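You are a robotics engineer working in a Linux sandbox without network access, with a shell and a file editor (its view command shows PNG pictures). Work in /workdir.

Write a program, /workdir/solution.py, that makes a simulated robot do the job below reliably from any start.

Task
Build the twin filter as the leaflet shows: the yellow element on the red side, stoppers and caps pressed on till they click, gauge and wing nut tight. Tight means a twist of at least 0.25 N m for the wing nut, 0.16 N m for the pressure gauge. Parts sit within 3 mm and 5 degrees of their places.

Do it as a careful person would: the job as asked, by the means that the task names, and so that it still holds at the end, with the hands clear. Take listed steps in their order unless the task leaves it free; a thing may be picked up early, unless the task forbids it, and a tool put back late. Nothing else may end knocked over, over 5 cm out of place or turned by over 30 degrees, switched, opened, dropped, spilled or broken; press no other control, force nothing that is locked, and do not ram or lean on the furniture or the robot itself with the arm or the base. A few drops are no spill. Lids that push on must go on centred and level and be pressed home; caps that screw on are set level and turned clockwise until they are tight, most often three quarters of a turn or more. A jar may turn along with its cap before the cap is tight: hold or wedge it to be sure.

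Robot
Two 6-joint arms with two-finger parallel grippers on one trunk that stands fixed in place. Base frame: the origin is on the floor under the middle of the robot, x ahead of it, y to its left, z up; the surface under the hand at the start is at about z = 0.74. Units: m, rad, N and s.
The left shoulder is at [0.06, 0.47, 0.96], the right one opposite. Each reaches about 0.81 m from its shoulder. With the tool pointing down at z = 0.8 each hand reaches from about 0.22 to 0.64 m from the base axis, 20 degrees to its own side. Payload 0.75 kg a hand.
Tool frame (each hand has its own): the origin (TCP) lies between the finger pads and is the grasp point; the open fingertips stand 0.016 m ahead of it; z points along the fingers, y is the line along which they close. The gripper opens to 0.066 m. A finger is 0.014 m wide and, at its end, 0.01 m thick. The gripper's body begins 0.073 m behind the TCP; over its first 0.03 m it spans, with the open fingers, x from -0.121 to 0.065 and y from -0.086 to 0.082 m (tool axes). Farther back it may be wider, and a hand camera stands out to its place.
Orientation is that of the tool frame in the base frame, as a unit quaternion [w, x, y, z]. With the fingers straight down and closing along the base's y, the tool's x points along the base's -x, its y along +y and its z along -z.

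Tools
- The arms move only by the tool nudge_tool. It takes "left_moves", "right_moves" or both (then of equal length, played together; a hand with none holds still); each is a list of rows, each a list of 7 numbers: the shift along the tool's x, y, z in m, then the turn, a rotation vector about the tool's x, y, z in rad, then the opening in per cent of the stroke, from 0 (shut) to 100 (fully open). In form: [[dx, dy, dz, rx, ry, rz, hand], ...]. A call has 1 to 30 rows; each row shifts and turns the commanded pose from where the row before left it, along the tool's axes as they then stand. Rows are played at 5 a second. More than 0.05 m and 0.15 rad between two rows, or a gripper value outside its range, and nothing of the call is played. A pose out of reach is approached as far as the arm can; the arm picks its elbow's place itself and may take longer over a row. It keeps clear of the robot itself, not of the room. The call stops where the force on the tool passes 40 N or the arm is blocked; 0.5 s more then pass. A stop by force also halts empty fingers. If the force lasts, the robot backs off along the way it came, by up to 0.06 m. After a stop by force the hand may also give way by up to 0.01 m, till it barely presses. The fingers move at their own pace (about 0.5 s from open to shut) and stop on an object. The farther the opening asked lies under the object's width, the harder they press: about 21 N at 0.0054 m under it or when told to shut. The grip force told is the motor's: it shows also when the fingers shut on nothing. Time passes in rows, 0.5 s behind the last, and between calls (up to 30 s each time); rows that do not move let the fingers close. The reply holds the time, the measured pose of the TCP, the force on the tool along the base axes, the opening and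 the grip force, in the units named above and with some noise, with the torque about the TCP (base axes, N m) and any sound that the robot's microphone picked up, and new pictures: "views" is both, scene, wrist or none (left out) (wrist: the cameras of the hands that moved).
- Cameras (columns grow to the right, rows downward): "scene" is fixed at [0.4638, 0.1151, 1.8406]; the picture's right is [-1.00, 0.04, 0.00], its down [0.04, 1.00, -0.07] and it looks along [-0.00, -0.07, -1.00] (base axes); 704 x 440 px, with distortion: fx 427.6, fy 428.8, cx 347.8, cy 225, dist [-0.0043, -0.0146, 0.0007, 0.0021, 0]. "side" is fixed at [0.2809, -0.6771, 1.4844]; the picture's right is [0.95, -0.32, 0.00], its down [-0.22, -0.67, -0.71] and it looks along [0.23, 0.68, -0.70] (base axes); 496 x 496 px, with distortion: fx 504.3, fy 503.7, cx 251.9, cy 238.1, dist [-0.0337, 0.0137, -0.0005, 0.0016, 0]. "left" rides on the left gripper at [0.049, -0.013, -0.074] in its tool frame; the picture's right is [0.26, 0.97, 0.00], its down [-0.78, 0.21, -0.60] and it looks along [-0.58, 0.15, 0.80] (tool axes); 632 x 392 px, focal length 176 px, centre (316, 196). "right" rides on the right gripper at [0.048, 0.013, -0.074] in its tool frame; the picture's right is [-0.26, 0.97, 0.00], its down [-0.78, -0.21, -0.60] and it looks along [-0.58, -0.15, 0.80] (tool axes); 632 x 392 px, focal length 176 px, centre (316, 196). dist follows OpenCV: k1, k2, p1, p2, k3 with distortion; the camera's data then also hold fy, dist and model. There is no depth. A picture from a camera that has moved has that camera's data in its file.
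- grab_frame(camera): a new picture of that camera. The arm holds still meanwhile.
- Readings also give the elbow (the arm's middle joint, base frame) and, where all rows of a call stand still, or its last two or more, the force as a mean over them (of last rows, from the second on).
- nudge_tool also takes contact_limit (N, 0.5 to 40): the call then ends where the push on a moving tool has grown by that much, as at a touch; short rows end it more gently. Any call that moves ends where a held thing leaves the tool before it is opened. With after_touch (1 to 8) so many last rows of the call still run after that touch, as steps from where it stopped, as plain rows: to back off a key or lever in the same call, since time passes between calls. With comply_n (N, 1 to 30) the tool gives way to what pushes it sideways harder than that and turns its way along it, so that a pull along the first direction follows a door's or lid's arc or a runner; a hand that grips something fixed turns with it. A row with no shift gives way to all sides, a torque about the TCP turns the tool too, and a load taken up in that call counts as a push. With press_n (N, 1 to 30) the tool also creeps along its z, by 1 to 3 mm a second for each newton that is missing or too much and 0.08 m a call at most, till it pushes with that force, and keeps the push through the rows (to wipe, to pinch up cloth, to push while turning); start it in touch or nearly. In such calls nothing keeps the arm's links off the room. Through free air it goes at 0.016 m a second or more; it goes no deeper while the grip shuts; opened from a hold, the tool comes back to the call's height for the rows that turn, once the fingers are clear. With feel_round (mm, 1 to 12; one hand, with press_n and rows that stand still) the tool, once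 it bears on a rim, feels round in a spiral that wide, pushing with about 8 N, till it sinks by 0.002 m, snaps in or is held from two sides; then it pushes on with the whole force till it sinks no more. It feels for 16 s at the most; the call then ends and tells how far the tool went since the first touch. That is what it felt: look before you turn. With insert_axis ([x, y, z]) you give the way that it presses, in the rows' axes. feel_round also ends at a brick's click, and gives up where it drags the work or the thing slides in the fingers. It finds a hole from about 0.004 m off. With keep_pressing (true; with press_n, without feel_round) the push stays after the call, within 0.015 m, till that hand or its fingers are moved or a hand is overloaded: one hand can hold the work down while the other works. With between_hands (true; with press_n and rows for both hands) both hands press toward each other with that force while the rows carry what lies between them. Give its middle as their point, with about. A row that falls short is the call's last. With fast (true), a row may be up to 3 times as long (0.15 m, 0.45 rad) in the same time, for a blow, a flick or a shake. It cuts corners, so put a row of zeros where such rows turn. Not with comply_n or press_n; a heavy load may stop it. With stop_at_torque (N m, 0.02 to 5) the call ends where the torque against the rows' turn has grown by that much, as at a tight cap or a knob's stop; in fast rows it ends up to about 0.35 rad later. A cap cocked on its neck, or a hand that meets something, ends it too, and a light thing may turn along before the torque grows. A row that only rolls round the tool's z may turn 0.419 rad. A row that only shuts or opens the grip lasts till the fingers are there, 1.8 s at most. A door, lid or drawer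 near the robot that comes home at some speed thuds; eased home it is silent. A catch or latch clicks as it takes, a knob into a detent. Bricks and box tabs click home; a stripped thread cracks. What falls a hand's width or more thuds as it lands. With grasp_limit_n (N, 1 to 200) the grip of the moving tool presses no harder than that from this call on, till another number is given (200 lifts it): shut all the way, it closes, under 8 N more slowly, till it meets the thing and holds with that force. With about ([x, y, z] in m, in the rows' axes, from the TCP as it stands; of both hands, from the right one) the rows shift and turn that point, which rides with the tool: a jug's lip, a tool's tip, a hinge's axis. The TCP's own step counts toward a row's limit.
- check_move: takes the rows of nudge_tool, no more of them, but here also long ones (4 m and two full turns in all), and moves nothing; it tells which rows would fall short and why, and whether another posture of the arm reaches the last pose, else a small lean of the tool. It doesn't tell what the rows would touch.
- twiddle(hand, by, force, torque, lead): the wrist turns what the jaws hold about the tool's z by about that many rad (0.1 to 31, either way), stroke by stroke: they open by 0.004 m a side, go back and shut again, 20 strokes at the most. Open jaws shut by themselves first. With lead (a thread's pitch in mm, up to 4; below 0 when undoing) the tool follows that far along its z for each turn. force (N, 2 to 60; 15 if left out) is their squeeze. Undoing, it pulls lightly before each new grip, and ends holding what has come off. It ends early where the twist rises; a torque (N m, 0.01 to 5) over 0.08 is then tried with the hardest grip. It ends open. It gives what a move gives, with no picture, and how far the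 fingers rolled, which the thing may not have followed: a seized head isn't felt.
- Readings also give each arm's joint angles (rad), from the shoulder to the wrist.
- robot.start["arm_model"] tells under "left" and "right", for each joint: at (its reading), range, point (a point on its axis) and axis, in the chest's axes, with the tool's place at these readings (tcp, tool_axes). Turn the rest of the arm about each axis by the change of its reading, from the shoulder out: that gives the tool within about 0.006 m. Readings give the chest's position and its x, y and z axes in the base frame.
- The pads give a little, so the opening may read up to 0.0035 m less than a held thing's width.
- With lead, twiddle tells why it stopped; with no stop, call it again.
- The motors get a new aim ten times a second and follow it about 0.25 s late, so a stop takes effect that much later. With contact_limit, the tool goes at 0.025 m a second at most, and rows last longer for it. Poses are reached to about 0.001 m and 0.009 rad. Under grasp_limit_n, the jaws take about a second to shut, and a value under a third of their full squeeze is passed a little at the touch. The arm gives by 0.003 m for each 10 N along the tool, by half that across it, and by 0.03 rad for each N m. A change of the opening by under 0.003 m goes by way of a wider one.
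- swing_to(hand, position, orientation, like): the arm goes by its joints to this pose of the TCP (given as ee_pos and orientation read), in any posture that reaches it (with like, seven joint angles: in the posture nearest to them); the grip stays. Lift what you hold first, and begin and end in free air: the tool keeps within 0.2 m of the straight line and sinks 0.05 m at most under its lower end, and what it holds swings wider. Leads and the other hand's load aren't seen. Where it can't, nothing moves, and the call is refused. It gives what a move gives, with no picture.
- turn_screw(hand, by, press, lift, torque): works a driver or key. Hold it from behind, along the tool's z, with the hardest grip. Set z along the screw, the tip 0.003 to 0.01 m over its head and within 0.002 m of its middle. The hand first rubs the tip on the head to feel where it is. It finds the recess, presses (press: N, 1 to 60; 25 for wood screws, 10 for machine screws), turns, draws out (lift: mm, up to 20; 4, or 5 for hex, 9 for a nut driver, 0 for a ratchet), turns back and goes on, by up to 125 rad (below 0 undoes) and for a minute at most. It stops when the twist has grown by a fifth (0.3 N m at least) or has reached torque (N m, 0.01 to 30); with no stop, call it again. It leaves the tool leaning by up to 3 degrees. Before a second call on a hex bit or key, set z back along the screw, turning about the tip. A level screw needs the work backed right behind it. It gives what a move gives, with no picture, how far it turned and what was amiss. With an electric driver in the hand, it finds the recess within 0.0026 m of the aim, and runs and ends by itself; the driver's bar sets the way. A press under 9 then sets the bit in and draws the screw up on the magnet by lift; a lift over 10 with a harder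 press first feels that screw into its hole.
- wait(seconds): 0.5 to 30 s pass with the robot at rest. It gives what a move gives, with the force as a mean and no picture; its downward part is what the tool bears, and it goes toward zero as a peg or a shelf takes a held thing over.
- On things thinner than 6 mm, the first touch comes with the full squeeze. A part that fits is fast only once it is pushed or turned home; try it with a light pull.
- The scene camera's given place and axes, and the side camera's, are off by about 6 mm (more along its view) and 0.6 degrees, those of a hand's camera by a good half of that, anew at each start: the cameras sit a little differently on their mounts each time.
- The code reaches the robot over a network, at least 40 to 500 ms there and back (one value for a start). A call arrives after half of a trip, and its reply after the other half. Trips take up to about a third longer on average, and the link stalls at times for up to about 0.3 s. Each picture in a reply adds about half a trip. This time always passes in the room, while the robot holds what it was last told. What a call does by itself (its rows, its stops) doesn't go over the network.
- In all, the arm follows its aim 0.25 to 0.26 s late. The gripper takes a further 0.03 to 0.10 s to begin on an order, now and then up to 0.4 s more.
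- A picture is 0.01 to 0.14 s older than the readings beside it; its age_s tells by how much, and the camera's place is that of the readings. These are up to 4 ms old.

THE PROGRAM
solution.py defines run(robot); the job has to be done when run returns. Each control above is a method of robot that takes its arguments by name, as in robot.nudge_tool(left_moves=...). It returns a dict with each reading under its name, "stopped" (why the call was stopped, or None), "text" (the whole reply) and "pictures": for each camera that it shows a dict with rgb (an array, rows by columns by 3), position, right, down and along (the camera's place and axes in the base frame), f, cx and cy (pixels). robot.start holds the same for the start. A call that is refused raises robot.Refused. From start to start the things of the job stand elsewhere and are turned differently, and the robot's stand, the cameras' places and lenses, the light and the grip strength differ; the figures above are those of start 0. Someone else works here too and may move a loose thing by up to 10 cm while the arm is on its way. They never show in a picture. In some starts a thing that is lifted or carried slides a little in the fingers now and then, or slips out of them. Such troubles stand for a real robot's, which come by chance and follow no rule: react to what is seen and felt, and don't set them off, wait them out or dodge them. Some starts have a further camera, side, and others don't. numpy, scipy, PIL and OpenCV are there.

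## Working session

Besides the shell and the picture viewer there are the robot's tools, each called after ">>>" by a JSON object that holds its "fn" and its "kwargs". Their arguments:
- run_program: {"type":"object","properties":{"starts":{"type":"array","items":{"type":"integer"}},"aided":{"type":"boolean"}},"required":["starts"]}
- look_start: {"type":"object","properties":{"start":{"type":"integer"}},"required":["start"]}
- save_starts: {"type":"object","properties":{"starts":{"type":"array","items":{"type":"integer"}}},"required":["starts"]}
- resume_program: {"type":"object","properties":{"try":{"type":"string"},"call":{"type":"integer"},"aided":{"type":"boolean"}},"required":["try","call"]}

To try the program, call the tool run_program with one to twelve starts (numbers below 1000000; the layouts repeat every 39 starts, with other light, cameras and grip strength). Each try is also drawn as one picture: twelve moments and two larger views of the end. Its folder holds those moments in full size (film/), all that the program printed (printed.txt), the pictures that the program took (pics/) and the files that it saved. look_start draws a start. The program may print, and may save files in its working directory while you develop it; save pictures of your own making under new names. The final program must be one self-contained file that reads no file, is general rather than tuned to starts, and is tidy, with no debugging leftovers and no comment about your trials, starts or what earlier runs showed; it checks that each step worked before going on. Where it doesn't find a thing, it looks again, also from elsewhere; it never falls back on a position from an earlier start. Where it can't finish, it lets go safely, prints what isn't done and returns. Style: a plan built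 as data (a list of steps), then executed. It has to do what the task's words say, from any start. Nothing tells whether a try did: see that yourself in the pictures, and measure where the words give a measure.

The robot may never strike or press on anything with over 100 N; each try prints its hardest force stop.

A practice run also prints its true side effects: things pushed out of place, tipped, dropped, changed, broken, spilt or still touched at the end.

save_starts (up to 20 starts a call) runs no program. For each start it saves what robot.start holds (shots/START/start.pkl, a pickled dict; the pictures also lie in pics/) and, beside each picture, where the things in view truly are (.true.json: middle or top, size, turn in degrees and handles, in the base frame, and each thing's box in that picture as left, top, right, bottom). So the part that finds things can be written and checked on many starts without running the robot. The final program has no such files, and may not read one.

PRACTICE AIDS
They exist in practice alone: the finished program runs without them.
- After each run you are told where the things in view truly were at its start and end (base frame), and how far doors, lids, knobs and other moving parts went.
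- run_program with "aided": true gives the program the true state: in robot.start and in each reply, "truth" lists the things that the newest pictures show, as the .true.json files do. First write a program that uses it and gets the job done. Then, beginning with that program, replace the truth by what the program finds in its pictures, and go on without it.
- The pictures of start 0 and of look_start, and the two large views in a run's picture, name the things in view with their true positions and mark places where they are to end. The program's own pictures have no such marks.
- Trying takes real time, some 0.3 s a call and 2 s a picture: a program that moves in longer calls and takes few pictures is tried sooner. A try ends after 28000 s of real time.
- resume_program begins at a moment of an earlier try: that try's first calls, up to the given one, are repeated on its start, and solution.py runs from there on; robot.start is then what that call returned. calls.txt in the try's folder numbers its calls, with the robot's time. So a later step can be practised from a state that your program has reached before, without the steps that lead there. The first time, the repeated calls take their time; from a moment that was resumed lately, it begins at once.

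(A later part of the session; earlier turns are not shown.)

```bash
cd /workdir; cat src/ee_finding.py src/f_space.py src/g_calibration.py
```

```text
from e_parts import *  #dev


# ---------------------------------------------------------------- finding loose parts

MAT = (125, 150, 128)
PALETTE = {
    "black": [(35, 37, 32), (58, 61, 55), (76, 80, 72), (82, 70, 52)],
    "grey": [(100, 99, 92), (122, 120, 112), (150, 148, 142), (185, 183, 182), (215, 212, 212), (248, 244, 244)],
    "green": [(35, 86, 46), (58, 116, 70), (81, 145, 94), (100, 165, 111), (116, 185, 128)],
    "red": [(98, 34, 27), (162, 65, 55), (232, 100, 92)],
    "blue": [(25, 40, 85), (45, 70, 135), (55, 70, 166), (100, 142, 225)],
    "yellow": [(75, 58, 17), (112, 85, 25), (160, 125, 42), (205, 175, 85), (246, 224, 115)],
    "wood": [(115, 88, 55), (168, 133, 90), (205, 165, 115), (235, 198, 143)],
    "mat": [(70, 86, 72), (100, 121, 102), MAT, (152, 176, 152)],
}
PATCHES = {ELEMENT_SHAPE: ((-1, 12, 0.4), (-1, 16.8, 3), (1, 12, 75), (1, 16.8, 72.6)),
           GAUGE_SHAPE: ((-1, 14, 17.5), (1, 10, 35.5))}
VOXEL, LAYERS, HALO = 4 * MM, 30, 9 * MM
SPOTS = np.moveaxis(np.mgrid[0.16:0.82:VOXEL, -0.72:0.72:VOXEL, TABLE:TABLE + 1], 0, -1)[:, :, 0]


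def gap_to(bodies, points):
    """How far the points are from the nearest of the bodies."""
    flat = np.reshape(points, (-1, 3))
    gaps = [shape.distance(apply(inverse(pose), flat)) for shape, pose in bodies]
    return np.min(gaps + [np.ones(len(flat))], 0).reshape(np.shape(points)[:-1])


def value_at(chart, points):
    """What a chart of the table's spots holds under these points."""
    cells = np.round((points - SPOTS[0, 0])[..., :2] / VOXEL).astype(int).clip(0, np.subtract(chart.shape, 1))
    return chart[cells[..., 0], cells[..., 1]]


def floor_under(bodies, spots):
    """The height of what a part would stand on at each spot of the table: the table, a board or the base."""
    return TABLE + np.max([top * (gap_to(bodies, spots + UP * (top - 3 * MM)) < 0) for top in (BOARD_TOP, BLOCK_TOP)], 0)


def resting(kind, slant, yaw):
    """The part's pose as it lies tilted by slant on the plane z = 0, its middle over the origin."""
    axes = rot_z(yaw) @ turns(0, slant)
    sink = (kind.shape.points @ axes[2]).min() - 0.7 * MM if slant else 0.0
    return frame((*-(axes @ kind.shape.middle)[:2], -sink), axes)


@lru_cache(None)
def rest_poses(kind):
    """All the ways in which a part may lie, each with its outline from above (x, y, z in voxels and
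    direction) and the voxels of a halo round it."""
    shape, entries = kind.shape, []
    step = min(30 * DEG, max(10 * DEG, 0.01 / shape.reach))
    for slant in kind.rests:
        turn = (step if kind.round else math.pi) if slant % 180 == 0 or kind is YOKE else 2 * math.pi
        for yaw in np.arange(0, turn, step):
            pose = resting(kind, slant * DEG, yaw)
            eye = apply(inverse(pose), (1e-3, 0, 0.15 + shape.reach))
            points, tangents = shape.edges(eye)
            seen = np.flatnonzero(~shape.hides(points, eye) & (np.abs(tangents @ pose[2, :3]) < 0.8))
            seen = seen[np.linspace(0, len(seen) - 1, 29).astype(int)]
            outline, along = apply(pose, points[seen]), tangents[seen] @ pose[:3, :3].T
            bins = np.round(np.arctan2(along[:, 0], -along[:, 1]) / math.pi * 8).astype(int) % 8
            halo = outline + 1.3 * HALO * turns(2, np.arange(len(outline)) * 2.4)[:, :, 0]
            halo = halo[~shape.hides(apply(inverse(pose), halo * (1, 1, 0)), apply(inverse(pose), UP * 3), HALO / 2)]
            entries.append((pose, np.c_[np.round(outline / VOXEL).astype(int), bins], np.round(halo / VOXEL).astype(int)))
    return entries


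def pixel_clues(picture, covers):
    """For each pixel: its likeness to each paint, its edge as if that lay level (cosine and sine of
    twice the angle) and a 1; all weighted by how well it shows the table, which the covers hide."""
    coarse = np.moveaxis(np.mgrid[1.5:picture.width:4, 1.5:picture.height:4], 0, -1).swapaxes(0, 1)
    ground, eye = picture.on_level(coarse.reshape(-1, 2), TABLE), picture.pose[:3, 3]
    distance = np.linalg.norm(ground - eye, axis=1)
    weight = (picture.focal[0] * 2.5 * MM / distance).clip(0, 1) ** 2 * ((eye[2] - TABLE) / distance) ** 2
    for shape, pose in picture.screens + covers:
        weight[shape.hides(apply(inverse(pose), ground), apply(inverse(pose), eye), 3 * MM)] = 0
    on_mat = (weight > 0) & (np.abs(ground[:, :2] - (0.45, 0)) < (0.22, 0.6)).all(1)
    colours = picture.rgb[coarse[..., 1].astype(int), coarse[..., 0].astype(int)].reshape(-1, 3)[on_mat].astype(float)
    greener = colours[:, 1] / (colours[:, 0] + 20)
    balance = (MAT / np.median(colours[greener >= np.median(greener)], 0)).astype(np.float32)
    scale = np.array([0.06, 0.25, 0.25], np.float32)
    tones = (to_tones(cv2.GaussianBlur(picture.rgb, (0, 0), 0.5) * balance) * scale).reshape(-1, 3).T
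    fits = np.array([(shades @ tones - (shades ** 2).sum(1)[:, None] / 2).max(0)
                     for shades in (to_tones(shades) * scale for shades in PALETTE.values())])
    shares = np.exp(fits - fits.max(0))
    clues = [cv2.dilate(share, np.ones((3, 3))) for share in (shares / shares.sum(0)).reshape(-1, *picture.rgb.shape[:2])]
    strength, angle = picture.edges()
    rows, columns = np.indices(angle.shape, np.float32)
    cos, sin = np.cos(angle), np.sin(angle)
    planes = np.dstack([cos, sin, ((picture.centre[0] - columns) * cos + (picture.centre[1] - rows) * sin) / picture.focal[0]])
    level = 2 * np.arctan2(planes @ picture.pose[1, :3], planes @ picture.pose[0, :3])
    clues += [3 * cv2.GaussianBlur(strength * wave(level), (0, 0), 1.0) for wave in (np.cos, np.sin)]
    weight = cv2.resize(weight.reshape(coarse.shape[:2]), angle.shape[::-1])
    return [(clue * weight).astype(np.float32) for clue in clues + [1]]


def clue_volumes(pictures, covers, floor):
    """What the pictures agree on in the voxels over the floor: a volume for each paint and two for edges."""
    steps = np.round((floor - TABLE) / VOXEL).astype(int)
    totals = [np.zeros((LAYERS + steps.max(), *floor.shape), np.float32) for _ in range(len(PALETTE) + 3)]
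    for picture in pictures:
        lens = np.vstack([np.c_[np.diag(picture.focal), picture.centre], UP]) @ picture.pose[:3, :3].T
        for clue, volume in zip(pixel_clues(picture, covers), totals):
            for index, layer in enumerate(volume):
                corner = SPOTS[0, 0] + UP * index * VOXEL - picture.pose[:3, 3]
                layer += cv2.warpPerspective(clue, lens @ np.c_[(0, VOXEL, 0), (VOXEL, 0, 0), corner], floor.shape[::-1],
                                             flags=cv2.INTER_NEAREST | cv2.WARP_INVERSE_MAP)
    layers, weight = steps + np.arange(LAYERS)[:, None, None], totals.pop() + 0.15
    return {name: np.take_along_axis(totals.pop(0) / weight, layers, 0) for name in [*PALETTE, "cos", "sin"]}


def table_top(volumes):
    """Which spots lie on the table: those within the outline of the mat."""
    _, labels, stats, _ = cv2.connectedComponentsWithStats((volumes["mat"][0] > 0.6).astype(np.uint8))
    patches = 1 + np.flatnonzero(stats[1:, cv2.CC_STAT_AREA] > 400)
    hull = cv2.convexHull(np.argwhere(np.isin(labels, patches))[:, ::-1].astype(np.int32))
    return cv2.fillConvexPoly(np.zeros(labels.shape, np.uint8), hull, 1)


def rest_scores(kind, volumes):
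    """For each rest pose and each spot, how well the part's edges and paint fit there."""
    rim, (rows, columns) = math.ceil((kind.shape.reach + 2 * HALO) / VOXEL), SPOTS.shape[:2]
    paint = sum(volumes[name] for name in kind.paints.split()).clip(0, 1)
    paint, cos, sin = (np.pad(volume, ((0, 0), (rim, rim), (rim, rim))) for volume in (paint, volumes["cos"], volumes["sin"]))

    def window(volume, x, y, z):
        return volume[min(max(z, 0), LAYERS - 1), rim + x:, rim + y:][:rows, :columns]

    scores = []
    for _, outline, halo in rest_poses(kind):
        edges = sum(window(cos, x, y, z) * math.cos(way * math.pi / 4) + window(sin, x, y, z) * math.sin(way * math.pi / 4)
                    for x, y, z, way in outline) / len(outline)
        colour = (sum(window(paint, *voxel[:3]) for voxel in outline) / len(outline)
                  - 0.5 * sum(window(paint, *voxel) for voxel in halo) / len(halo))
        scores.append(edges.clip(0) * colour.clip(0))
    return np.sqrt(scores)


def rest_doubt(kind, pose, uneven):
    """How far a part may be from a rest pose; on uneven ground it may lean."""
    yaw = 0.1 if kind.round and math.sin(tilt(pose)) < 0.1 else 8
    return spread((3, 3, 5), (10, 10, yaw)) if uneven else spread((3, 3, 1), (1.5, 1.5, yaw))


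def shade_vote(views, shape, pose):
    """How well the pictures agree with the light and dark patches of an element or the gauge, from -1 to 1."""
    votes = [0.0]
    for view in views:
        for sign, radius, z in PATCHES[shape]:
            points = np.array(circle(radius, z)) * MM
            points = apply(pose, points[~shape.hides(points, apply(inverse(pose), view.pose[:3, 3]))])
            column, row = np.round(view.project(points[view.in_sight(points)])).astype(int).T
            votes.extend(sign * (view.tones[row, column, 0] - 165))
    return math.tanh(np.mean(votes) / 20)


def vetted(kind, views, fit):
    """The fit, with less score if it is one of the gauge and has the dial where the pictures show none."""
    return replace(fit, score=fit.score + 0.2 * min(0, shade_vote(views, kind.shape, fit.pose))) if kind is GAUGE else fit


def fit_resting(kind, views, poses, uneven, slack=1):
    """The best fit of a part that lies in about one of these poses; a yoke may also be propped up at one end."""
    shifts, starts = np.c_[np.mgrid[-6:7:2, -6:7:2].reshape(2, -1).T * MM, np.zeros((49, 4))], []
    for pose in poses:
        probes = edge_probes(views, kind.shape, pose, 200)
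        if probes:
            scores = rate_twists(probes, pose, shifts, slack)[0]
            starts.append((scores.max(), nudged(pose, shifts[scores.argmax()])))
    starts = [pose for _, pose in sorted(starts, key=lambda start: -start[0])]
    slants = [round(tilt(pose) / DEG) for pose in starts]
    starts = [pose for rank, pose in enumerate(starts) if rank < 3 or slants[rank] not in slants[:rank]]
    fits = [refine(views, kind.shape, pose, pose, rest_doubt(kind, pose, False)) for pose in starts]
    if uneven and fits:
        pose = max(fits, key=Fit.merit).pose
        fits.append(locate(views, kind.shape, shifted(pose, UP * 2 * MM), rest_doubt(kind, pose, True), 2))
    if kind is YOKE and fits:
        pose = max(fits, key=Fit.merit).pose
        doubt = spread((8, 8, 4), (3, 3, 3))
        fits += [locate(views, kind.shape, nudged(pose, np.r_[UP * 9 * MM, pose[:3, 1] * slope * DEG]), doubt, 2)
                 for slope in (-9, 9)]
    fits = [vetted(kind, views, fit) for fit in fits]
    return max(fits, key=lambda fit: fit.merit() * (1 + 0.12 * fit.pose[2, 2]), default=None)


def upended(shape, pose):
    """The pose of a body turned end for end in the same place."""
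    return pose @ frame(2 * shape.middle * UP, turns(0, math.pi))


def as_part(kind, views, fit):
    """The part that a fit shows. A yoke on its edge is a kind of its own till it is pushed over."""
    part = Part(kind, fit.pose, fit.cov + spread(1, 0.3))
    if kind.shape is ELEMENT_SHAPE and shade_vote(views, kind.shape, fit.pose) < 0:
        part.pose = upended(kind.shape, fit.pose)
    if kind is YOKE and abs(fit.pose[2, 2]) < 0.55:
        axes = fit.pose[:3, :3] @ turns(0, -math.copysign(math.pi / 2, fit.pose[2, 1]))
        part.kind, part.pose = EDGEWISE_YOKE, frame(part.middle - axes @ EDGEWISE_YOKE.shape.middle, axes)
    return part


def sunk_in(part, shape, pose):
    """Whether the part would have to lie in that body."""
    core = 0.85 * apply(part.pose, part.kind.shape.points) + 0.15 * part.middle
    return (gap_to([(shape, pose)], core) < 0).mean() > 0.08


def overlap(one, other):
    return sunk_in(one, other.kind.shape, other.pose) or sunk_in(other, one.kind.shape, one.pose)


def rival_fit(kind, views, fit):
    """The best fit of a small part as lying in another way, where the given fit leaves room for doubt."""
    shape, rivals = kind.shape, []
    if shape in (CAP_SHAPE, STOPPER_SHAPE):
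        rivals.append(locate(views, shape, upended(shape, fit.pose), spread(1, 2), 2, 500))
    if fit.score < 0.6 and shape.reach < 35 * MM and not kind.reversible:
        foot = (*apply(fit.pose, shape.middle)[:2], apply(fit.pose, shape.points)[:, 2].min() - 0.7 * MM)
        poses = [shifted(pose, foot) for pose, _, _ in rest_poses(kind) if pose[:3, 2] @ fit.pose[:3, 2] < 0.87]
        rivals.append(fit_resting(kind, views, poses, False, 3))
    return max(filter(None, rivals), key=Fit.merit, default=None)


def find_parts(pictures, kinds, fixed, covers, allowed):
    """Likely parts of these kinds as (merit, part), the likeliest first, and the spots of the table top.

    fixed are the bodies that parts may lie on; where the covers are in view, nothing is looked for.
    """
    floor, found = floor_under(fixed, SPOTS), []
    volumes = clue_volumes(pictures, covers, floor)
    table = table_top(volumes)
    for kind in kinds:
        scores = rest_scores(kind, volumes)
        best = scores.max(0) * allowed * cv2.dilate(table, np.ones((3, 3)))
        least = max(0.25, 0.6 * best.max())
        for _ in range(kind.count + 2):
            if best.max() < least:
                break
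            spot = SPOTS[np.unravel_index(best.argmax(), best.shape)]
            away = np.linalg.norm(SPOTS - spot, axis=2)
            best[away < max(0.025, 0.8 * kind.shape.reach)] = 0
            near = scores[:, away < 0.014]
            places = np.c_[SPOTS[away < 0.014, :2], floor[away < 0.014]][near.argmax(1)]
            ranked = [way for way in np.argsort(-near.max(1)) if near[way].max() > 0.65 * near.max()]
            slants = [round(tilt(rest_poses(kind)[way][0]) / DEG) for way in ranked]
            ways = [way for rank, way in enumerate(ranked) if rank < 8 or slants[:rank].count(slants[rank]) < 2]
            poses = [shifted(rest_poses(kind)[way][0], places[way]) for way in ways]
            views = [picture.among(fixed + covers, kind.shape, poses[0]) for picture in pictures]
            fit = fit_resting(kind, views, poses, gap_to(fixed, spot + UP * 4 * MM) < kind.shape.reach)
            if fit:
                found.append((fit.score + near.max() / 2, as_part(kind, views, fit)))
    return sorted(found, key=lambda entry: -entry[0]), table > 0


def changed_patches(before, now, table):
    """The pixels of the largest patches of the table in which two scene pictures differ."""
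    apart = np.linalg.norm(cv2.GaussianBlur(now.tones - before.tones, (0, 0), 1), axis=2)
    outlines, patches = cv2.findContours((apart > 14).astype(np.uint8), cv2.RETR_EXTERNAL, cv2.CHAIN_APPROX_SIMPLE)[0], []
    for outline in outlines:
        pixels = np.argwhere(cv2.fillConvexPoly(np.zeros(apart.shape, np.uint8), cv2.convexHull(outline), 1))[:, ::-1]
        if len(pixels) > 30 and value_at(table, now.on_level(pixels, TABLE)).any():
            patches.append(pixels)
    return sorted(patches, key=len, reverse=True)[:4]


def fit_in_patch(kind, pictures, bodies, pixels):
    """The best fits of a part that leans in any way on anything, behind these pixels of the last picture."""
    rng, shape, starts = np.random.default_rng(0), kind.shape, {slant: [] for slant in kind.rests}
    spots = pictures[-1].on_level(rng.choice(pixels, 6000), TABLE + 0.2 * rng.uniform(0.1, 1, (6000, 1)) ** 2)
    gaps = np.minimum(gap_to(bodies, spots), spots[:, 2] - TABLE)
    spots = spots[(gaps > -8 * MM) & (gaps < shape.reach)][:700]
    centre = np.median(spots, 0)
    views = [picture.among(bodies, shape, frame(centre - shape.middle)) for picture in pictures]
    for index, slant in enumerate(np.resize(kind.rests, 160)):
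        axes = rot(rng.normal(size=3) * 30 * DEG * index / 160) @ rot_z(2.4 * index) @ turns(0, slant * DEG)
        pose = frame(centre - axes @ shape.middle, axes)
        probes = edge_probes(views, shape, pose, 120)
        if probes:
            scores = rate_twists(probes, pose, np.c_[spots - centre, 0 * spots], 3)[0]
            starts[slant].append((scores.max(), shifted(pose, spots[scores.argmax()] - centre)))
    starts = [pose for each in starts.values() for _, pose in sorted(each, key=lambda start: -start[0])[:16 // len(starts)]]
    fits = [vetted(kind, views, locate(views, shape, pose, spread(5, 12), 1, 400)) for pose in starts]
    return [(fit.merit() / math.sqrt(max(each.count for each in fits) + 1) + 0.65, as_part(kind, views, fit)) for fit in fits]
from ee_finding import *  #dev


# ---------------------------------------------------------------- free space

PLATFORM = Shape(slabs=[(box(-400, 185, -610, 610), 770, 834)], pitch=200)
FINGER_BALLS = ((13.8, 2.0, 2.2, 1.5, 6.5), (9, 3.1, 2.8, 0, 7.2), (4, 4.4, 3.5, -1, 7.6), (-2, 5.9, 4.4, -2, 8),
                (-9, 7.5, 5.5, -3.5, 8.5), (-18, 9.7, 7.2, -5.5, 9), (-29, 13, 9.5, -8, 10), (-41, 17, 12, -11, 17),
                (-52, 17.5, 13, -12, 19), (-64, 17.5, 13, -11, 11))
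JOINT_SWEEP = np.array([0.6, 0.6, 0.5, 0.25, 0.3, 0.2])


@lru_cache(None)
def hand_balls(side, opening_mm):
    """The hand as balls (x, y, z, radius) in the tool frame, those of the fingers first."""
    balls = [(x, sign * (opening_mm / 2 + y), z, radius) for z, y, radius, x0, x1 in FINGER_BALLS
             for x in np.linspace(x0, x1, 3) for sign in (-1, 1)]
    balls += [(x, y, -90, 21) for x in (-7, 7) for y in range(-72, 73, 24)]
    balls += [(x, y, -88, 21) for x in (-16, 16) for y in (-14, 14)]
    lens = -13 if side == "left" else 13
    balls += [(53, lens, -82, 21), (35, lens, -92, 18), (-50, 0, -117, 24), (-93, 0, -125, 40)]
    balls += [(-3, 0, -122, 37), (0, 0, -160, 37), (0, 0, -200, 40)]
    return np.array(balls, float) * MM


def to_segment(points, start, end):
    """Distances of points (n, m, 3) from segments (n, 3)."""
    way, apart = (end - start)[:, None], points - start[:, None]
    share = ((apart * way).sum(2) / (way * way).sum(2)).clip(0, 1)
    return np.linalg.norm(apart - share[..., None] * way, axis=2)


class Space:
    """What the arm has to keep clear of: the table, the robot itself and the given bodies.

    other holds the links of the other arm; near the ends of a route no more than the gap close is asked for.
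    """

    FAR = 0.04

    def __init__(self, arm, other, bodies):
        self.arm, self.other, self.close = arm, other, self.FAR
        self.bodies = [(shape, inverse(pose), apply(pose, shape.middle)) for shape, pose in bodies]
        self.bodies.append((PLATFORM, np.eye(4), PLATFORM.middle))

    def clearance(self, joints, opening, load=None):
        """The least gap for each joint vector; load is what the hand holds, as balls in the tool frame."""
        balls = hand_balls(self.arm.side, round(opening / MM))
        balls = balls if load is None else np.vstack([load, balls])
        elbow, wrist, tool, _ = self.arm.linkage.links(joints)
        shoulder = np.broadcast_to(self.arm.linkage.shoulder, elbow.shape)
        hand = balls[:, :3] @ tool[:, :3, :3].transpose(0, 2, 1) + tool[:, None, :3, 3]
        outer, sizes = hand[:, :-3], balls[:-3, 3]
        limbs = ((elbow, wrist, 0.022), (shoulder, elbow, 0.04), (shoulder - UP * 0.12, shoulder, 0.075))
        gaps = 3 * np.min([(to_segment(outer, start, end) - sizes - radius).min(1) for start, end, radius in limbs], 0)
        forearm = wrist[:, None] + np.linspace(0.15, 1, 6)[:, None] * (elbow - wrist)[:, None]
        points, radii = np.concatenate([hand, forearm], 1), np.r_[balls[:, 3], [0.042] * 6]
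        for start, end, radius in ((self.other[0], self.other[1], 0.06), (self.other[1], self.other[2][:, :3, 3], 0.14)):
            gaps = np.minimum(gaps, (to_segment(points[:, -13:], start, end) - radii[-13:] - radius).min(1))
        each = (points[..., 2] - TABLE - radii).clip(None, self.FAR).ravel()
        flat, radii = points.reshape(-1, 3), np.tile(radii, len(points))
        squares = (flat * flat).sum(1)
        for shape, back, middle in self.bodies:
            near = np.flatnonzero(squares - 2 * flat @ middle + middle @ middle < (shape.reach + radii + each) ** 2)
            if len(near):
                each[near] = np.minimum(each[near], shape.distance(apply(back, flat[near])) - radii[near])
        return np.minimum(gaps, each.reshape(len(points), -1).min(1))

    @staticmethod
    def between(start, end, pitch):
        """Joint waypoints after start up to end, about pitch apart at the hand."""
        count = math.ceil(max(norm((end - start) * JOINT_SWEEP) / pitch, 1e-6))
        return start + (end - start) * np.arange(1, count + 1)[:, None] / count

    def passable(self, path, ends, opening, load, margin):
        """Whether the path keeps the margin; near its ends it may come as close as these do."""
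        tools = self.arm.linkage.forward(np.vstack([ends, path]))[:, :3, 3]
        away = np.linalg.norm(tools[2:, None] - tools[:2], axis=2)
        at_ends = (self.clearance(ends, opening, load) - 1.5 * MM).clip(None, self.close)
        needed = (at_ends + away * margin / 0.12).min(1).clip(None, margin)
        return all((self.clearance(path[part], opening, load) >= needed[part]).all()
                   for part in (slice(None, None, 4), slice(None)))

    def route(self, goal, opening, load=None):
        """Joint waypoints from where the arm stands to the goal, round whatever is in the way."""
        start, rng = self.arm.joints, np.random.default_rng(0)
        ends = np.array([start, goal])
        line = self.arm.line(self.arm.linkage.forward(goal))
        smooth = np.abs(np.diff(np.vstack([start, line, goal]), axis=0)).max() < 0.25
        if smooth and self.arm.room(line).min() > -0.03 and self.passable(line, ends, opening, load, 0.022):
            return line[::-3][::-1]
        stops = []
        for pose in self.arm.linkage.forward(ends):
            ways = [UP * 0.04, UP * 0.1, UP * 0.18, -0.05 * pose[:3, 2], UP * 0.05 - 0.1 * pose[:3, 2]]
            ways += list(UP * 0.1 + rng.normal(size=(6, 3)) * 0.05)
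            stops += [self.arm.solve(shifted(pose, way)) for way in ways]
        for share in np.tile((0.0, 0.5, 1.0), 8):
            stops.append(start + share * (goal - start) - (0, rng.uniform(0, 0.9), 0, 0, 0, 0)
                         + rng.normal(size=6) * (0.1, 0.05, 0.3, 0.2, 0.3, 0.3))
        stops = np.array(stops)
        stops = stops[self.arm.room(stops) > 0]
        gaps = self.clearance(stops, opening, load)
        for margin in (0.022, 0.012, 0.005):
            path = self.search(np.vstack([ends, stops[gaps > margin / 2]]), opening, load, margin)
            if path is not None:
                return path
        raise Trouble(f"the {self.arm.side} arm finds no free way")

    def search(self, stops, opening, load, margin):
        """The shortest chain of stops from the first to the second that keeps the margin."""
        costs, checked = np.linalg.norm((stops[:, None] - stops) * JOINT_SWEEP, axis=2) + 0.05, set()
        for _ in range(250):
            total, towards_goal = dijkstra(costs, indices=1, return_predecessors=True)
            if not np.isfinite(total[0]):
                break
            order = [0]
            while order[-1] != 1:
                order.append(towards_goal[order[-1]])
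            legs = list(zip(order, order[1:]))
            for a, b in [leg for leg in legs if leg not in checked]:
                if not self.passable(self.between(stops[a], stops[b], 0.012), stops[:2], opening, load, margin):
                    costs[a, b] = costs[b, a] = np.inf
                    break
                checked.add((a, b))
            else:
                return np.vstack([self.between(stops[a], stops[b], 0.04) for a, b in legs])
        return None
from f_space import *  #dev


# ---------------------------------------------------------------- calibration

class Calibration:
    """Finds how each arm and its camera truly sit, from pictures of the base in many postures.

    The unknowns are, for each arm, six joint offsets, the twist of the camera's mount and that of
    the arm's root; then the base's x, y and yaw.
    """

    def __init__(self, arms, base):
        self.arms, self.first = list(arms), base
        self.mounts = [arm.mount for arm in self.arms]
        each = np.r_[[2 * DEG] * 6, np.sqrt(np.r_[np.diag(spread(3.3, 0.3)), np.diag(spread((4, 4, 0.6), 0.35))])]
        self.firmness = np.diag(np.r_[each, each, 15 * MM, 15 * MM, 1.5 * DEG] ** -2.0)
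        self.values, self.cov, self.views = np.zeros(39), np.linalg.inv(self.firmness), []

    @property
    def base(self):
        x, y, yaw = self.values[36:]
        return nudged(self.first, np.array([x, y, 0, 0, 0, yaw]))

    def rates(self, arm, joints):
        """How the seen base moves from the true one with the unknowns, and the scatter of a view."""
        tool, base = arm.linkage.forward(joints), self.base[:3, 3]
        from_tool, rows, at = lever(base - tool[:3, 3]), np.zeros((6, 39)), 18 * self.arms.index(arm)
        rows[:, at:at + 18] = np.hstack([from_tool @ arm.linkage.jacobian(joints),
                                         lever(base - apply(tool, arm.mount[:3, 3])) @ np.kron(np.eye(2), tool[:3, :3]),
                                         lever(base - arm.linkage.shoulder)])
        rows[[0, 1, 5], [36, 37, 38]] = -1
        return rows, from_tool @ spread(0.45, 0.1) @ from_tool.T

    def doubt(self, arm):
        """The covariance of the base's pose as this arm's camera should see it now."""
        rows, scatter = self.rates(arm, arm.joints)
        return rows @ self.cov @ rows.T + scatter

    def gain(self, arm, joints):
        """How much a view from these joints would teach."""
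        rows, scatter = self.rates(arm, joints)
        distance = norm(apply(arm.linkage.forward(joints), arm.mount[:3, 3]) - self.base[:3, 3])
        scatter = scatter + spread(2 * distance, 0.4 * distance)
        return np.linalg.slogdet(scatter + rows @ self.cov @ rows.T)[1] - np.linalg.slogdet(scatter)[1]

    def add(self, arm, fit):
        self.views.append((arm, arm.read, inverse(arm.pose @ arm.mount) @ fit.pose, fit.cov / 2))
        for turn in range(5):
            firmness, pull = self.firmness.copy(), -self.firmness @ self.values
            for seer, read, seen, cov in self.views:
                rows, scatter = self.rates(seer, read + seer.offsets)
                miss = offset(seer.linkage.forward(read + seer.offsets) @ seer.mount @ seen, self.base)
                weight = np.linalg.inv(cov + scatter)
                weight = weight / max(1.0, miss @ weight @ miss / 15) if turn > 1 else weight
                firmness += rows.T @ weight @ rows
                pull += rows.T @ weight @ miss
            self.cov = np.linalg.inv(firmness)
            self.values += self.cov @ pull
            for each, mount, (offsets, camera, root) in zip(self.arms, self.mounts, self.values[:36].reshape(2, 3, 6)):
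                each.offsets, each.mount = offsets.copy(), nudged(mount, camera)
                each.linkage = Linkage(nudged(each.nominal.root, root))
```

```bash
cd /workdir; cat src/h_grasps.py src/i_cell.py
```

```text
from g_calibration import *  #dev


# ---------------------------------------------------------------- choosing grasps

PAD = np.array([3.7, 0.0, 10.6]) * MM
TIP_CORNERS = np.array([[-4.2, 0, 5.2], [4.8, 0, 5.2]]) * MM
LEANS = np.arange(-180, 180, 10) * DEG
AZIMUTHS = np.arange(0, 360, 15) * DEG
FINGERTIP = np.array([3.7, 0.0, 16.0]) * MM
GAPE, RAKE = 13 * MM, 50 * MM


@lru_cache(None)
def grasp_table(kind):
    """Tool poses in the part's frame, by grip, lean and azimuth, and each grip's width and cost."""
    table = []
    for grip in kind.grips:
        azimuths = AZIMUTHS if kind.round else grip.azimuth + np.array([0, math.pi])
        axes = pointing(azimuths, LEANS[:, None])
        below = (-axes[..., 2, :] @ TIP_CORNERS.T).max(-1).clip(4.2 * MM)
        pads = turns(2, azimuths)[..., 0] * grip.along * MM + (grip.tips * MM + below)[..., None] * UP
        table.append(frames(pads - axes @ PAD, axes))
    return np.array(table)


@lru_cache(None)
def approach_table(kind):
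    """The grasp table, with the hand tipped sideways for the grips that ask for it."""
    table = []
    for grip, tools in zip(kind.grips, grasp_table(kind)):
        axes = tools[..., :3, :3]
        tipping = Rotation.from_rotvec(np.cross(UP, axes[..., 1]).reshape(-1, 3) * grip.cant).as_matrix()
        tipped = tipping.reshape(axes.shape) @ axes
        table.append(frames(tools[..., :3, 3] + (axes - tipped) @ PAD, tipped))
    return np.array(table)


def levelled(kind, pose):
    """The same resting part, right way up if it is reversible; its y is level if it is round, a lying nut's wings too."""
    if kind.reversible and pose[2, 2] < 0:
        pose = upended(kind.shape, pose)
    if kind.round and tilt(pose) > 1 * DEG:
        pose = pose @ frame(axes=rot_z(heading(pose[2, :2])))
    if kind is NUT and abs(pose[2, 0]) < 0.35 * abs(pose[2, 1]):
        pose = pose @ frame(axes=rot_z(-math.atan(pose[2, 0] / pose[2, 1])))
    return pose


def load_balls(kind, held):
    """A held part as balls in the tool frame."""
    points = kind.shape.points[::max(1, len(kind.shape.points) // 50)]
    return np.c_[apply(held, points), np.full(len(points), 3 * MM)]


def rate_stands(space, tools, opening, rises, berth=1.2, short=0.2):
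    """What it costs to have the tool at each pose and at these heights over it.

    Poses out of reach or in collision cost infinitely much; tight or awkward ones cost more, and so
    do those that the hand has to stay over by up to short mm.
    """
    arm, shape = space.arm, tools.shape[:-2]
    tools, costs = tools.reshape(-1, 4, 4), np.full(int(np.prod(shape)), np.inf)
    poses = np.repeat(tools[None], len(rises) + 1, 0)
    poses[1:, :, 2, 3] += np.array(rises)[:, None]
    joints = arm.solve(poses)
    room = arm.room(joints).min(0)
    good = np.flatnonzero((room > 0) & (tools[:, 2, 2] < 0.05) & (np.abs(np.diff(joints, axis=0)).max((0, 2)) < 1))
    if len(good):
        depths = -space.clearance(joints[0, good], opening) / MM
        good, depths = good[depths < short], depths[depths < short].clip(0)
    if len(good):
        gaps = space.clearance(joints[1:, good].reshape(-1, 6), opening).reshape(len(rises), -1).min(0)
        end = joints[0, good]
        awkward = (0.6 * np.arccos(-tools[good, 2, 2]) + 0.25 * end[:, 3] ** 2 + 0.03 * end[:, 5] ** 2
                   + 1.5 * np.exp(-room[good] / 0.12) + 1.5 * np.exp(-(end[:, 4] - JOINT_LOW[4]) / 0.2))
        costs[good] = np.where(gaps > berth * MM, awkward + 8 * np.exp(-gaps / (2.2 * MM)) + 1.5 * depths, np.inf)
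    return costs.reshape(shape)


def gape(grip):
    return min(STROKE, grip.width * MM + GAPE)


def rate_picks(space, kind, pose):
    """The cost of each grasp of the table on a part that rests at this pose."""
    costs = []
    for grip, tools in zip(kind.grips, approach_table(kind)):
        top = (kind.height - grip.tips + 20) * MM
        costs.append(grip.cost + rate_stands(space, pose @ tools, gape(grip), (5 * MM, top / 2, top), short=3))
    return np.array(costs)


def rate_placings(space, kind, seat, hand_in_part, width, mouth, slack=2 * MM, berth=1.2):
    """Tool poses that hold a part on its seat, by how it is turned about its own axis, and their costs."""
    spins = AZIMUTHS if kind.round or (kind is NUT and tilt(seat) < 0.3) else np.array([0, math.pi])
    tools = seat @ frames(np.zeros(3), turns(2, spins)) @ hand_in_part[..., None, :, :]
    top = mouth + 12 * MM
    raised = frames(tools[..., :3, 3] + UP * slack, tools[..., :3, :3])
    rises = np.linspace(5 * MM, top, math.ceil(top / 0.03) + 1)
    return tools, rate_stands(space, raised, min(STROKE, width + 8 * MM), rises, berth)


def rate_fittings(space, step, base, hand_in_part, width, slack=2 * MM):
    """The placings of a step and their costs; swaying needs a steep tool, screwing room to turn it."""
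    seat, mouth = base @ step.seat, step.mouths[0] * MM
    tools, costs = rate_placings(space, step.kind, seat, hand_in_part, width, mouth, slack, step.berth)
    costs += step.sways * 8 * (tools[..., 2, 2] + math.cos(35 * DEG)).clip(0)
    return tools, costs + (1.2 * (math.pi - stroke_runs(space.arm, tools, costs)) if step.way == "screw" else 0.0)


def stroke_runs(arm, tools, costs):
    """For each spin, how far the tool can go on clockwise from there, half a turn at most."""
    joints = arm.solve(tools)
    linked = np.isfinite(costs + np.roll(costs, 1, -1)) & (np.abs(joints - np.roll(joints, 1, -2)).max(-1) < 0.6)
    steps = np.array([np.roll(linked, step, -1) for step in range(len(AZIMUTHS) // 2)])
    return np.cumprod(steps, 0).sum(0) * AZIMUTHS[1]
from h_grasps import *  #dev


# ---------------------------------------------------------------- the work place

PARKED = np.array([0.6, -0.6, 1.9, 0, 1.75, 0])
CLUTTER = Shape(slabs=[(box(150, 900, -900, 900), 700, 935)], pitch=300)
LOOSE_THINGS = Shape(slabs=[(box(150, 900, -900, 900), 700, 865)], pitch=300)


def upright(pose):
    return frame((*pose[:2, 3], TABLE), rot_z(heading(pose[:3, 0])))


def turned_cov(pose, cov):
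    """A twist covariance given along the pose's axes, along the base axes."""
    axes = np.kron(np.eye(2), pose[:3, :3])
    return axes @ cov @ axes.T


class Cell:
    """What the robot knows of its work place, and the moves and looks that keep it up to date."""

    def __init__(self, robot):
        self.robot = robot
        self.arms = [Arm(robot, side) for side in SIDES]
        self.rng = np.random.default_rng(0)
        self.base = self.calibration = self.scene = self.earlier = None
        self.fixtures, self.parts, self.table = [], [], np.zeros(SPOTS.shape[:2], bool)
        self.handled, self.misses = set(), []

    def other(self, arm):
        return self.arms[1 - self.arms.index(arm)]

    def bodies(self, skip=()):
        parts = [part for part in self.parts if part not in skip and all(part is not arm.part for arm in self.arms)]
        return [(BASE, self.base)] + self.fixtures + [(part.kind.shape, part.pose) for part in parts]

    def space(self, arm, skip=(), extra=(), alone=False):
        """The arm's free space without some parts or with extra bodies; alone, with the other arm parked."""
        other = self.other(arm)
        joints = self.parked(other) if alone else other.joints
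        return Space(arm, other.linkage.links(joints[None]), self.bodies(skip) + list(extra))

    def move_base(self, pose):
        self.base = upright(pose)
        for part in self.parts:
            if part.step:
                part.pose = self.base @ part.on_base

    def see_base(self, arm, picture):
        """Fits the base in a picture of this hand, if it is in view, and takes that as its place; gives its pose."""
        doubt, views = self.calibration.doubt(arm), self.views([picture], BASE, self.base)
        if len(visible_edges(views[0], BASE, self.base)[0]) < 25:
            return self.base
        for slack, tries in ((spread((2, 2, 0.3), (0.1, 0.1, 0.8)), 600), (spread((10, 10, 0.5), (0.2, 0.2, 6)), 5000)):
            fit = locate(views, BASE, self.base, doubt + slack, tries=tries)
            self.robot.say('  base %.2f %d' % (fit.score, fit.count), tw(offset(self.base, fit.pose)))  #dev
            if fit.score > 0.42:
                self.move_base(fit.pose)
                return fit.pose
        raise Lost("the base is not where it was")

    def floor(self, points):
        """The height of the table, board or base under each point."""
        return floor_under([(BASE, self.base)] + self.fixtures[1:], points * (1, 1, 0) + UP * TABLE)

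    def inland(self):
        """For each spot, how far it lies from the table's edge."""
        return cv2.distanceTransform(np.pad(self.table.astype(np.uint8), 1), cv2.DIST_L2, 5)[1:-1, 1:-1] * VOXEL

    def grounded(self, part):
        """The part's pose, raised in the likeliest way where it lies in what it stands on."""
        points = apply(part.pose, part.kind.shape.points)
        depth = self.floor(points).min() - points[:, 2].min()
        return nudged(part.pose, part.cov[2] / part.cov[2, 2] * np.clip(depth, 0, 5 * MM))

    def go(self, arm, joints, close=Space.FAR):
        """Takes the arm to these joints by a free route, and on from wherever it falls short."""
        space, load = self.space(arm), load_balls(arm.part.kind, arm.held) if arm.part else None
        space.close = close
        for _ in range(4):
            arm.follow(space.route(joints, max(arm.opening, arm.jaws), load))
            miss = offset(arm.pose, arm.linkage.forward(joints))
            if norm(miss[:3]) < 15 * MM and norm(miss[3:]) < 5 * DEG and arm.play.sure():
                return
            self.robot.say('  SHORT', tw(miss), arm.play.sure())  #dev
        raise Trouble(f"the {arm.side} arm does not get where it is sent")

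    def parked(self, arm):
        return PARKED * (-arm.signs[0], 1, 1, 1, 1, 1)

    def park(self, arm):
        if np.abs(arm.joints - self.parked(arm)).max() > 0.1:
            self.go(arm, self.parked(arm))

    def look(self, arm):
        """A picture from the hand's camera, placed by the calibration."""
        arm.stay(views="wrist")
        picture = Picture(arm.reply["pictures"][arm.side])
        picture.pose = arm.pose @ arm.mount
        picture.screens = [(finger_shape(round(arm.opening * 500)), arm.pose)]
        return picture

    def look_down(self):
        """A picture from the scene camera, placed by the survey once that is done."""
        picture = Picture(self.robot.grab_frame(camera="scene")["pictures"]["scene"])
        picture.pose = picture.pose if self.scene is None else self.scene
        return picture

    def views(self, pictures, shape, pose):
        """The pictures, screened by what is known to be in the way of this body."""
        held = [(arm.part.kind.shape, arm.pose @ arm.held) for arm in self.arms if arm.part]
        return [picture.among(self.bodies() + held, shape, pose) for picture in pictures]

    def calibrate(self, arm, count=8):
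        """Shows the base to the hand's camera in the postures that teach the most."""
        calibration, rng, base = self.calibration, np.random.default_rng(0), self.base
        origins = np.c_[base[:2, 3] + rng.uniform(-0.3, 0.3, (1500, 2)), rng.uniform(0.97, 1.06, 1500)]
        azimuths, rolls = rng.uniform(-math.pi, math.pi, (2, 1500))
        stands = arm.solve(frames(origins, pointing(azimuths, rng.uniform(0, 55 * DEG, 1500)) @ turns(2, rolls)))
        stands = stands[(arm.room(stands) > 0.1) & (np.abs(stands[:, 3]) < 1.3)]
        stands = stands[self.space(arm).clearance(stands, STROKE) > 0.02]
        marks = apply(base, np.array([(x, y, 25) for x in (-100, 0, 100) for y in (-50, 50)]) * MM)
        stands = [joints for joints in stands if self.sees(arm, joints, marks).sum() >= len(marks) - 1]
        taken = 0
        for attempt in range(min(2 * count, len(stands))):
            merits = [calibration.gain(arm, joints) - 0.6 * np.abs(joints - arm.joints).max() for joints in stands]
            self.go(arm, stands.pop(int(np.argmax(merits))))
            picture = self.look(arm)
            cov = 1.5 * calibration.doubt(arm) + spread(2, 0.4)
            fit = locate([picture], BASE, calibration.base, cov, tries=4000 if taken < 3 else 800)
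            fit = refine([picture], BASE, fit.pose, fit.pose, spread(20, 5), (0.9, 0.6))
            self.robot.say(arm.side, 'cal score %.2f %d' % (fit.score, fit.count), tw(offset(calibration.base, fit.pose)))  #dev
            if fit.score > 0.42:
                calibration.add(arm, fit)
                taken += 1
            if taken == count:
                return
        raise Trouble(f"the {arm.side} hand's camera does not see the base well enough")

    @staticmethod
    def sees(arm, joints, points):
        """Which of the points the hand's camera would see past its open fingers."""
        local = apply(inverse(arm.linkage.forward(joints)), points)
        seen = apply(inverse(arm.mount), local)
        inside = (np.abs(seen[:, :2]) < (1.5, 0.95) * seen[:, 2:]).all(1) & (seen[:, 2] > 0.05)
        return inside & ~finger_shape(33).hides(local, arm.mount[:3, 3])

    def overview(self, count=3):
        """Pictures of the whole table from both hands, each time from other places."""
        rng, pictures = self.rng, []
        spots = np.mgrid[0.2:0.76:0.05, -0.65:0.66:0.05, TABLE:TABLE + 1].reshape(3, -1).T
        spots = spots[BASE.distance(apply(inverse(self.base), spots)) > 0.01]
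        known = np.full(len(spots), 0.1)
        for arm in self.arms:
            origins = rng.uniform((0.25, -0.1, 0.9), (0.62, 0.6, 1.02), (1200, 3)) * (1, -arm.signs[0], 1)
            azimuths, rolls = rng.uniform(-math.pi, math.pi, (2, 1200))
            stands = arm.solve(frames(origins, pointing(azimuths, rng.uniform(0, 55 * DEG, 1200)) @ turns(2, rolls)))
            stands = stands[(arm.room(stands) > 0.1) & (np.abs(stands[:, 3]) < 1.3)]
            space = self.space(arm, extra=[(LOOSE_THINGS, np.eye(4))])
            stands = stands[space.clearance(stands, STROKE) > 0.025]
            cameras = arm.linkage.forward(stands) @ arm.mount
            rays = spots - cameras[:, None, :3, 3]
            depths = (rays * cameras[:, None, :3, 2]).sum(2).clip(0.05)
            details = (0.25 / depths) ** 2 * (rays[..., 2] / np.linalg.norm(rays, axis=2)) ** 2
            details = details.clip(0, 1.5) * [self.sees(arm, joints, spots) for joints in stands]
            for _ in range(count):
                merits = np.log(known + details).mean(1) - 0.015 * np.abs(stands - arm.joints).max(1)
                best = int(np.argmax(merits))
                known, details[best] = known + details[best], 0
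                arm.jaws = STROKE
                arm.follow(space.route(stands[best], STROKE))
                pictures.append(self.look(arm))
            arm.follow(space.route(self.parked(arm), STROKE))
        return pictures

    def loose(self):
        return [part for part in self.parts if part.step is None]

    def adopt(self, part, step):
        """Counts a part that has dropped into the step's place as laid there; tells whether it has."""
        on_seat = inverse(self.base @ step.seat) @ levelled(part.kind, part.pose)
        if part.kind is step.kind and norm(on_seat[:3, 3]) < 3 * MM and tilt(on_seat) < 5 * DEG:
            part.step, part.on_base, part.done = step, step.seat @ frame(axes=rot_z(heading(on_seat[:3, 0]))), True
        return part.done

    def missing(self):
        return [kind for kind in KINDS if self.lacks(kind)]

    def lacks(self, kind):
        return sum(part.kind.name == kind.name for part in self.parts) < kind.count

    def gone(self, pictures, part):
        """Whether the pictures show the part's place well, and the part is not there."""
        shape = part.kind.shape
        fit = refine(self.views(pictures, shape, part.pose), shape, part.pose, part.pose, spread(2.5, (1, 1, 1.5)))
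        self.robot.gone(part, fit)  #dev
        return fit.score < 0.33 and fit.count > 0.3 * len(shape.points)

    def check(self, picture, parts):
        """Raises Lost where the picture shows that one of these parts has left its place."""
        for part in parts:
            if not part.doubted and self.gone([picture], part):
                part.doubted = True
                raise Lost(f"the {part.kind.name} seems to have moved")

    def search(self, pictures, least, on_base=False):
        """Adds the missing parts that the pictures show with at least that merit, beside or on the base.

        Only a part that has been in a hand can have fallen on the base; the ports there look like caps.
        """
        kinds = [kind for kind in self.missing() if kind in self.handled or not on_base]
        if not kinds:
            return
        base, low = (BASE, self.base), SPOTS + UP * 4 * MM
        covers = [body for body in self.bodies() if body[0] not in BOARDS + (BASE,) * on_base]
        allowed = gap_to([base], low) < 0.02 if on_base else gap_to([base, self.fixtures[0]], low) > 5 * MM
        for step in PLAN:
            if step.kind.shape is CAP_SHAPE:
                allowed &= np.linalg.norm((SPOTS - (self.base @ step.seat)[:3, 3])[..., :2], axis=2) > 0.022
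        found, table = find_parts(pictures, kinds, [base] + self.fixtures[1:], covers, allowed)
        self.table |= table
        self.admit(found, least)

    def search_changes(self, pictures, least):
        """Adds the missing parts that lie where the last picture, from the scene camera, differs from the earlier one."""
        patches = changed_patches(self.earlier, pictures[-1], self.table) if self.earlier else []
        self.admit([entry for kind in self.missing() for pixels in patches
                    for entry in fit_in_patch(kind, pictures, self.bodies(), pixels)], least)

    def admit(self, found, least):
        """Takes in the best of the found parts that are missing and could lie as they were found."""
        found = [(merit - 0.12 * min(2, self.misses_at(part)), part) for merit, part in found]
        for merit, part in sorted(found, key=lambda entry: -entry[0]):
            part.pose = self.grounded(part)
            points = apply(part.pose, part.kind.shape.points)
            free = not ((points[:, 2] < self.floor(points) - 3 * MM).mean() > 0.2 or sunk_in(part, BASE, self.base)
                        or any(overlap(part, known) for known in self.parts))
            self.robot.found(merit, part, merit > least and free and self.lacks(part.kind), least)  #dev
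            if merit > least and free and self.lacks(part.kind):
                self.parts.append(part)

    def misses_at(self, part):
        return sum(miss.kind is part.kind and norm(miss.middle - part.middle) < 0.012 for miss in self.misses)

    def give_up(self, part):
        """Forgets a part that was not to be had as it was thought to lie, so that it is looked for anew."""
        self.parts.remove(part)
        self.misses.append(part)

    def sort_out(self, pictures):
        """Keeps the parts that the pictures still show in their places and looks for the others."""
        gone = [part for part in self.parts if self.gone(pictures, part)]
        self.parts = [part for part in self.parts if part not in gone]
        self.search(pictures, 0.9)
        self.search_changes(pictures, 0.8)
        self.search(pictures, 0.7)
        for part in gone:
            if part.step and self.lacks(part.kind):
                self.parts.append(part)
        self.search(pictures, 0.8, on_base=True)
        self.search(pictures, 0.58)
        self.earlier = self.earlier or pictures[-1]
        self.misses = [miss for miss in self.misses if not self.lacks(miss.kind)]

    def glance(self):
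        """Checks from above that all parts are in their places and keeps that picture, to tell changes by."""
        picture = self.look_down()
        self.check(picture, self.parts)
        self.earlier = picture

    def take_stock(self):
        """Finds the base and all parts anew; both arms start and end parked."""
        picture = self.look_down()
        fit = locate(self.views([picture], BASE, self.base), BASE, self.base, spread((5, 5, 1), (0.1, 0.1, 3)))
        self.robot.say('  scene base %.2f' % fit.score, tw(offset(self.base, fit.pose)))  #dev
        if fit.score < 0.42:
            x, y = self.base[:2, 3]
            fit = max(fit, scan(picture, BASE, (x - 0.13, x + 0.13, y - 0.13, y + 0.13)), key=Fit.merit)
        self.move_base(fit.pose)
        self.robot.tag('overview')  #dev
        pictures = self.overview()
        self.robot.tag('scene2')  #dev
        self.sort_out(pictures + [self.look_down()])
        self.robot.stock()  #dev

    def survey(self):
        """Finds the base and the fixtures from above and calibrates both arms on the base."""
        for arm in self.arms:
            arm.follow(Space.between(arm.joints, self.parked(arm), 0.04))
        picture = self.look_down()
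        seen = scan(picture, BASE, (0.24, 0.66, -0.36, 0.36)).pose
        facing = (-120 * DEG, -60 * DEG)
        fixtures = [(shape, scan(picture, shape, area, facing, 4).pose) for shape, area in (
            (LEAFLET, (0.54, 0.88, -0.3, 0.3)), (BOARDS[0], (0.24, 0.56, 0.08, 0.48)), (BOARDS[1], (0.24, 0.56, -0.48, -0.08)))]
        self.base = upright(seen)
        self.fixtures = [(LEAFLET, upright(fixtures[0][1])), (CLUTTER, np.eye(4))]
        self.calibration = Calibration(self.arms, self.base)
        for arm in self.arms:
            self.calibrate(arm)
            self.park(arm)
        self.base = self.calibration.base
        self.scene = self.base @ inverse(seen) @ picture.pose
        self.fixtures = [(shape, upright(self.base @ inverse(seen) @ pose)) for shape, pose in fixtures]
```

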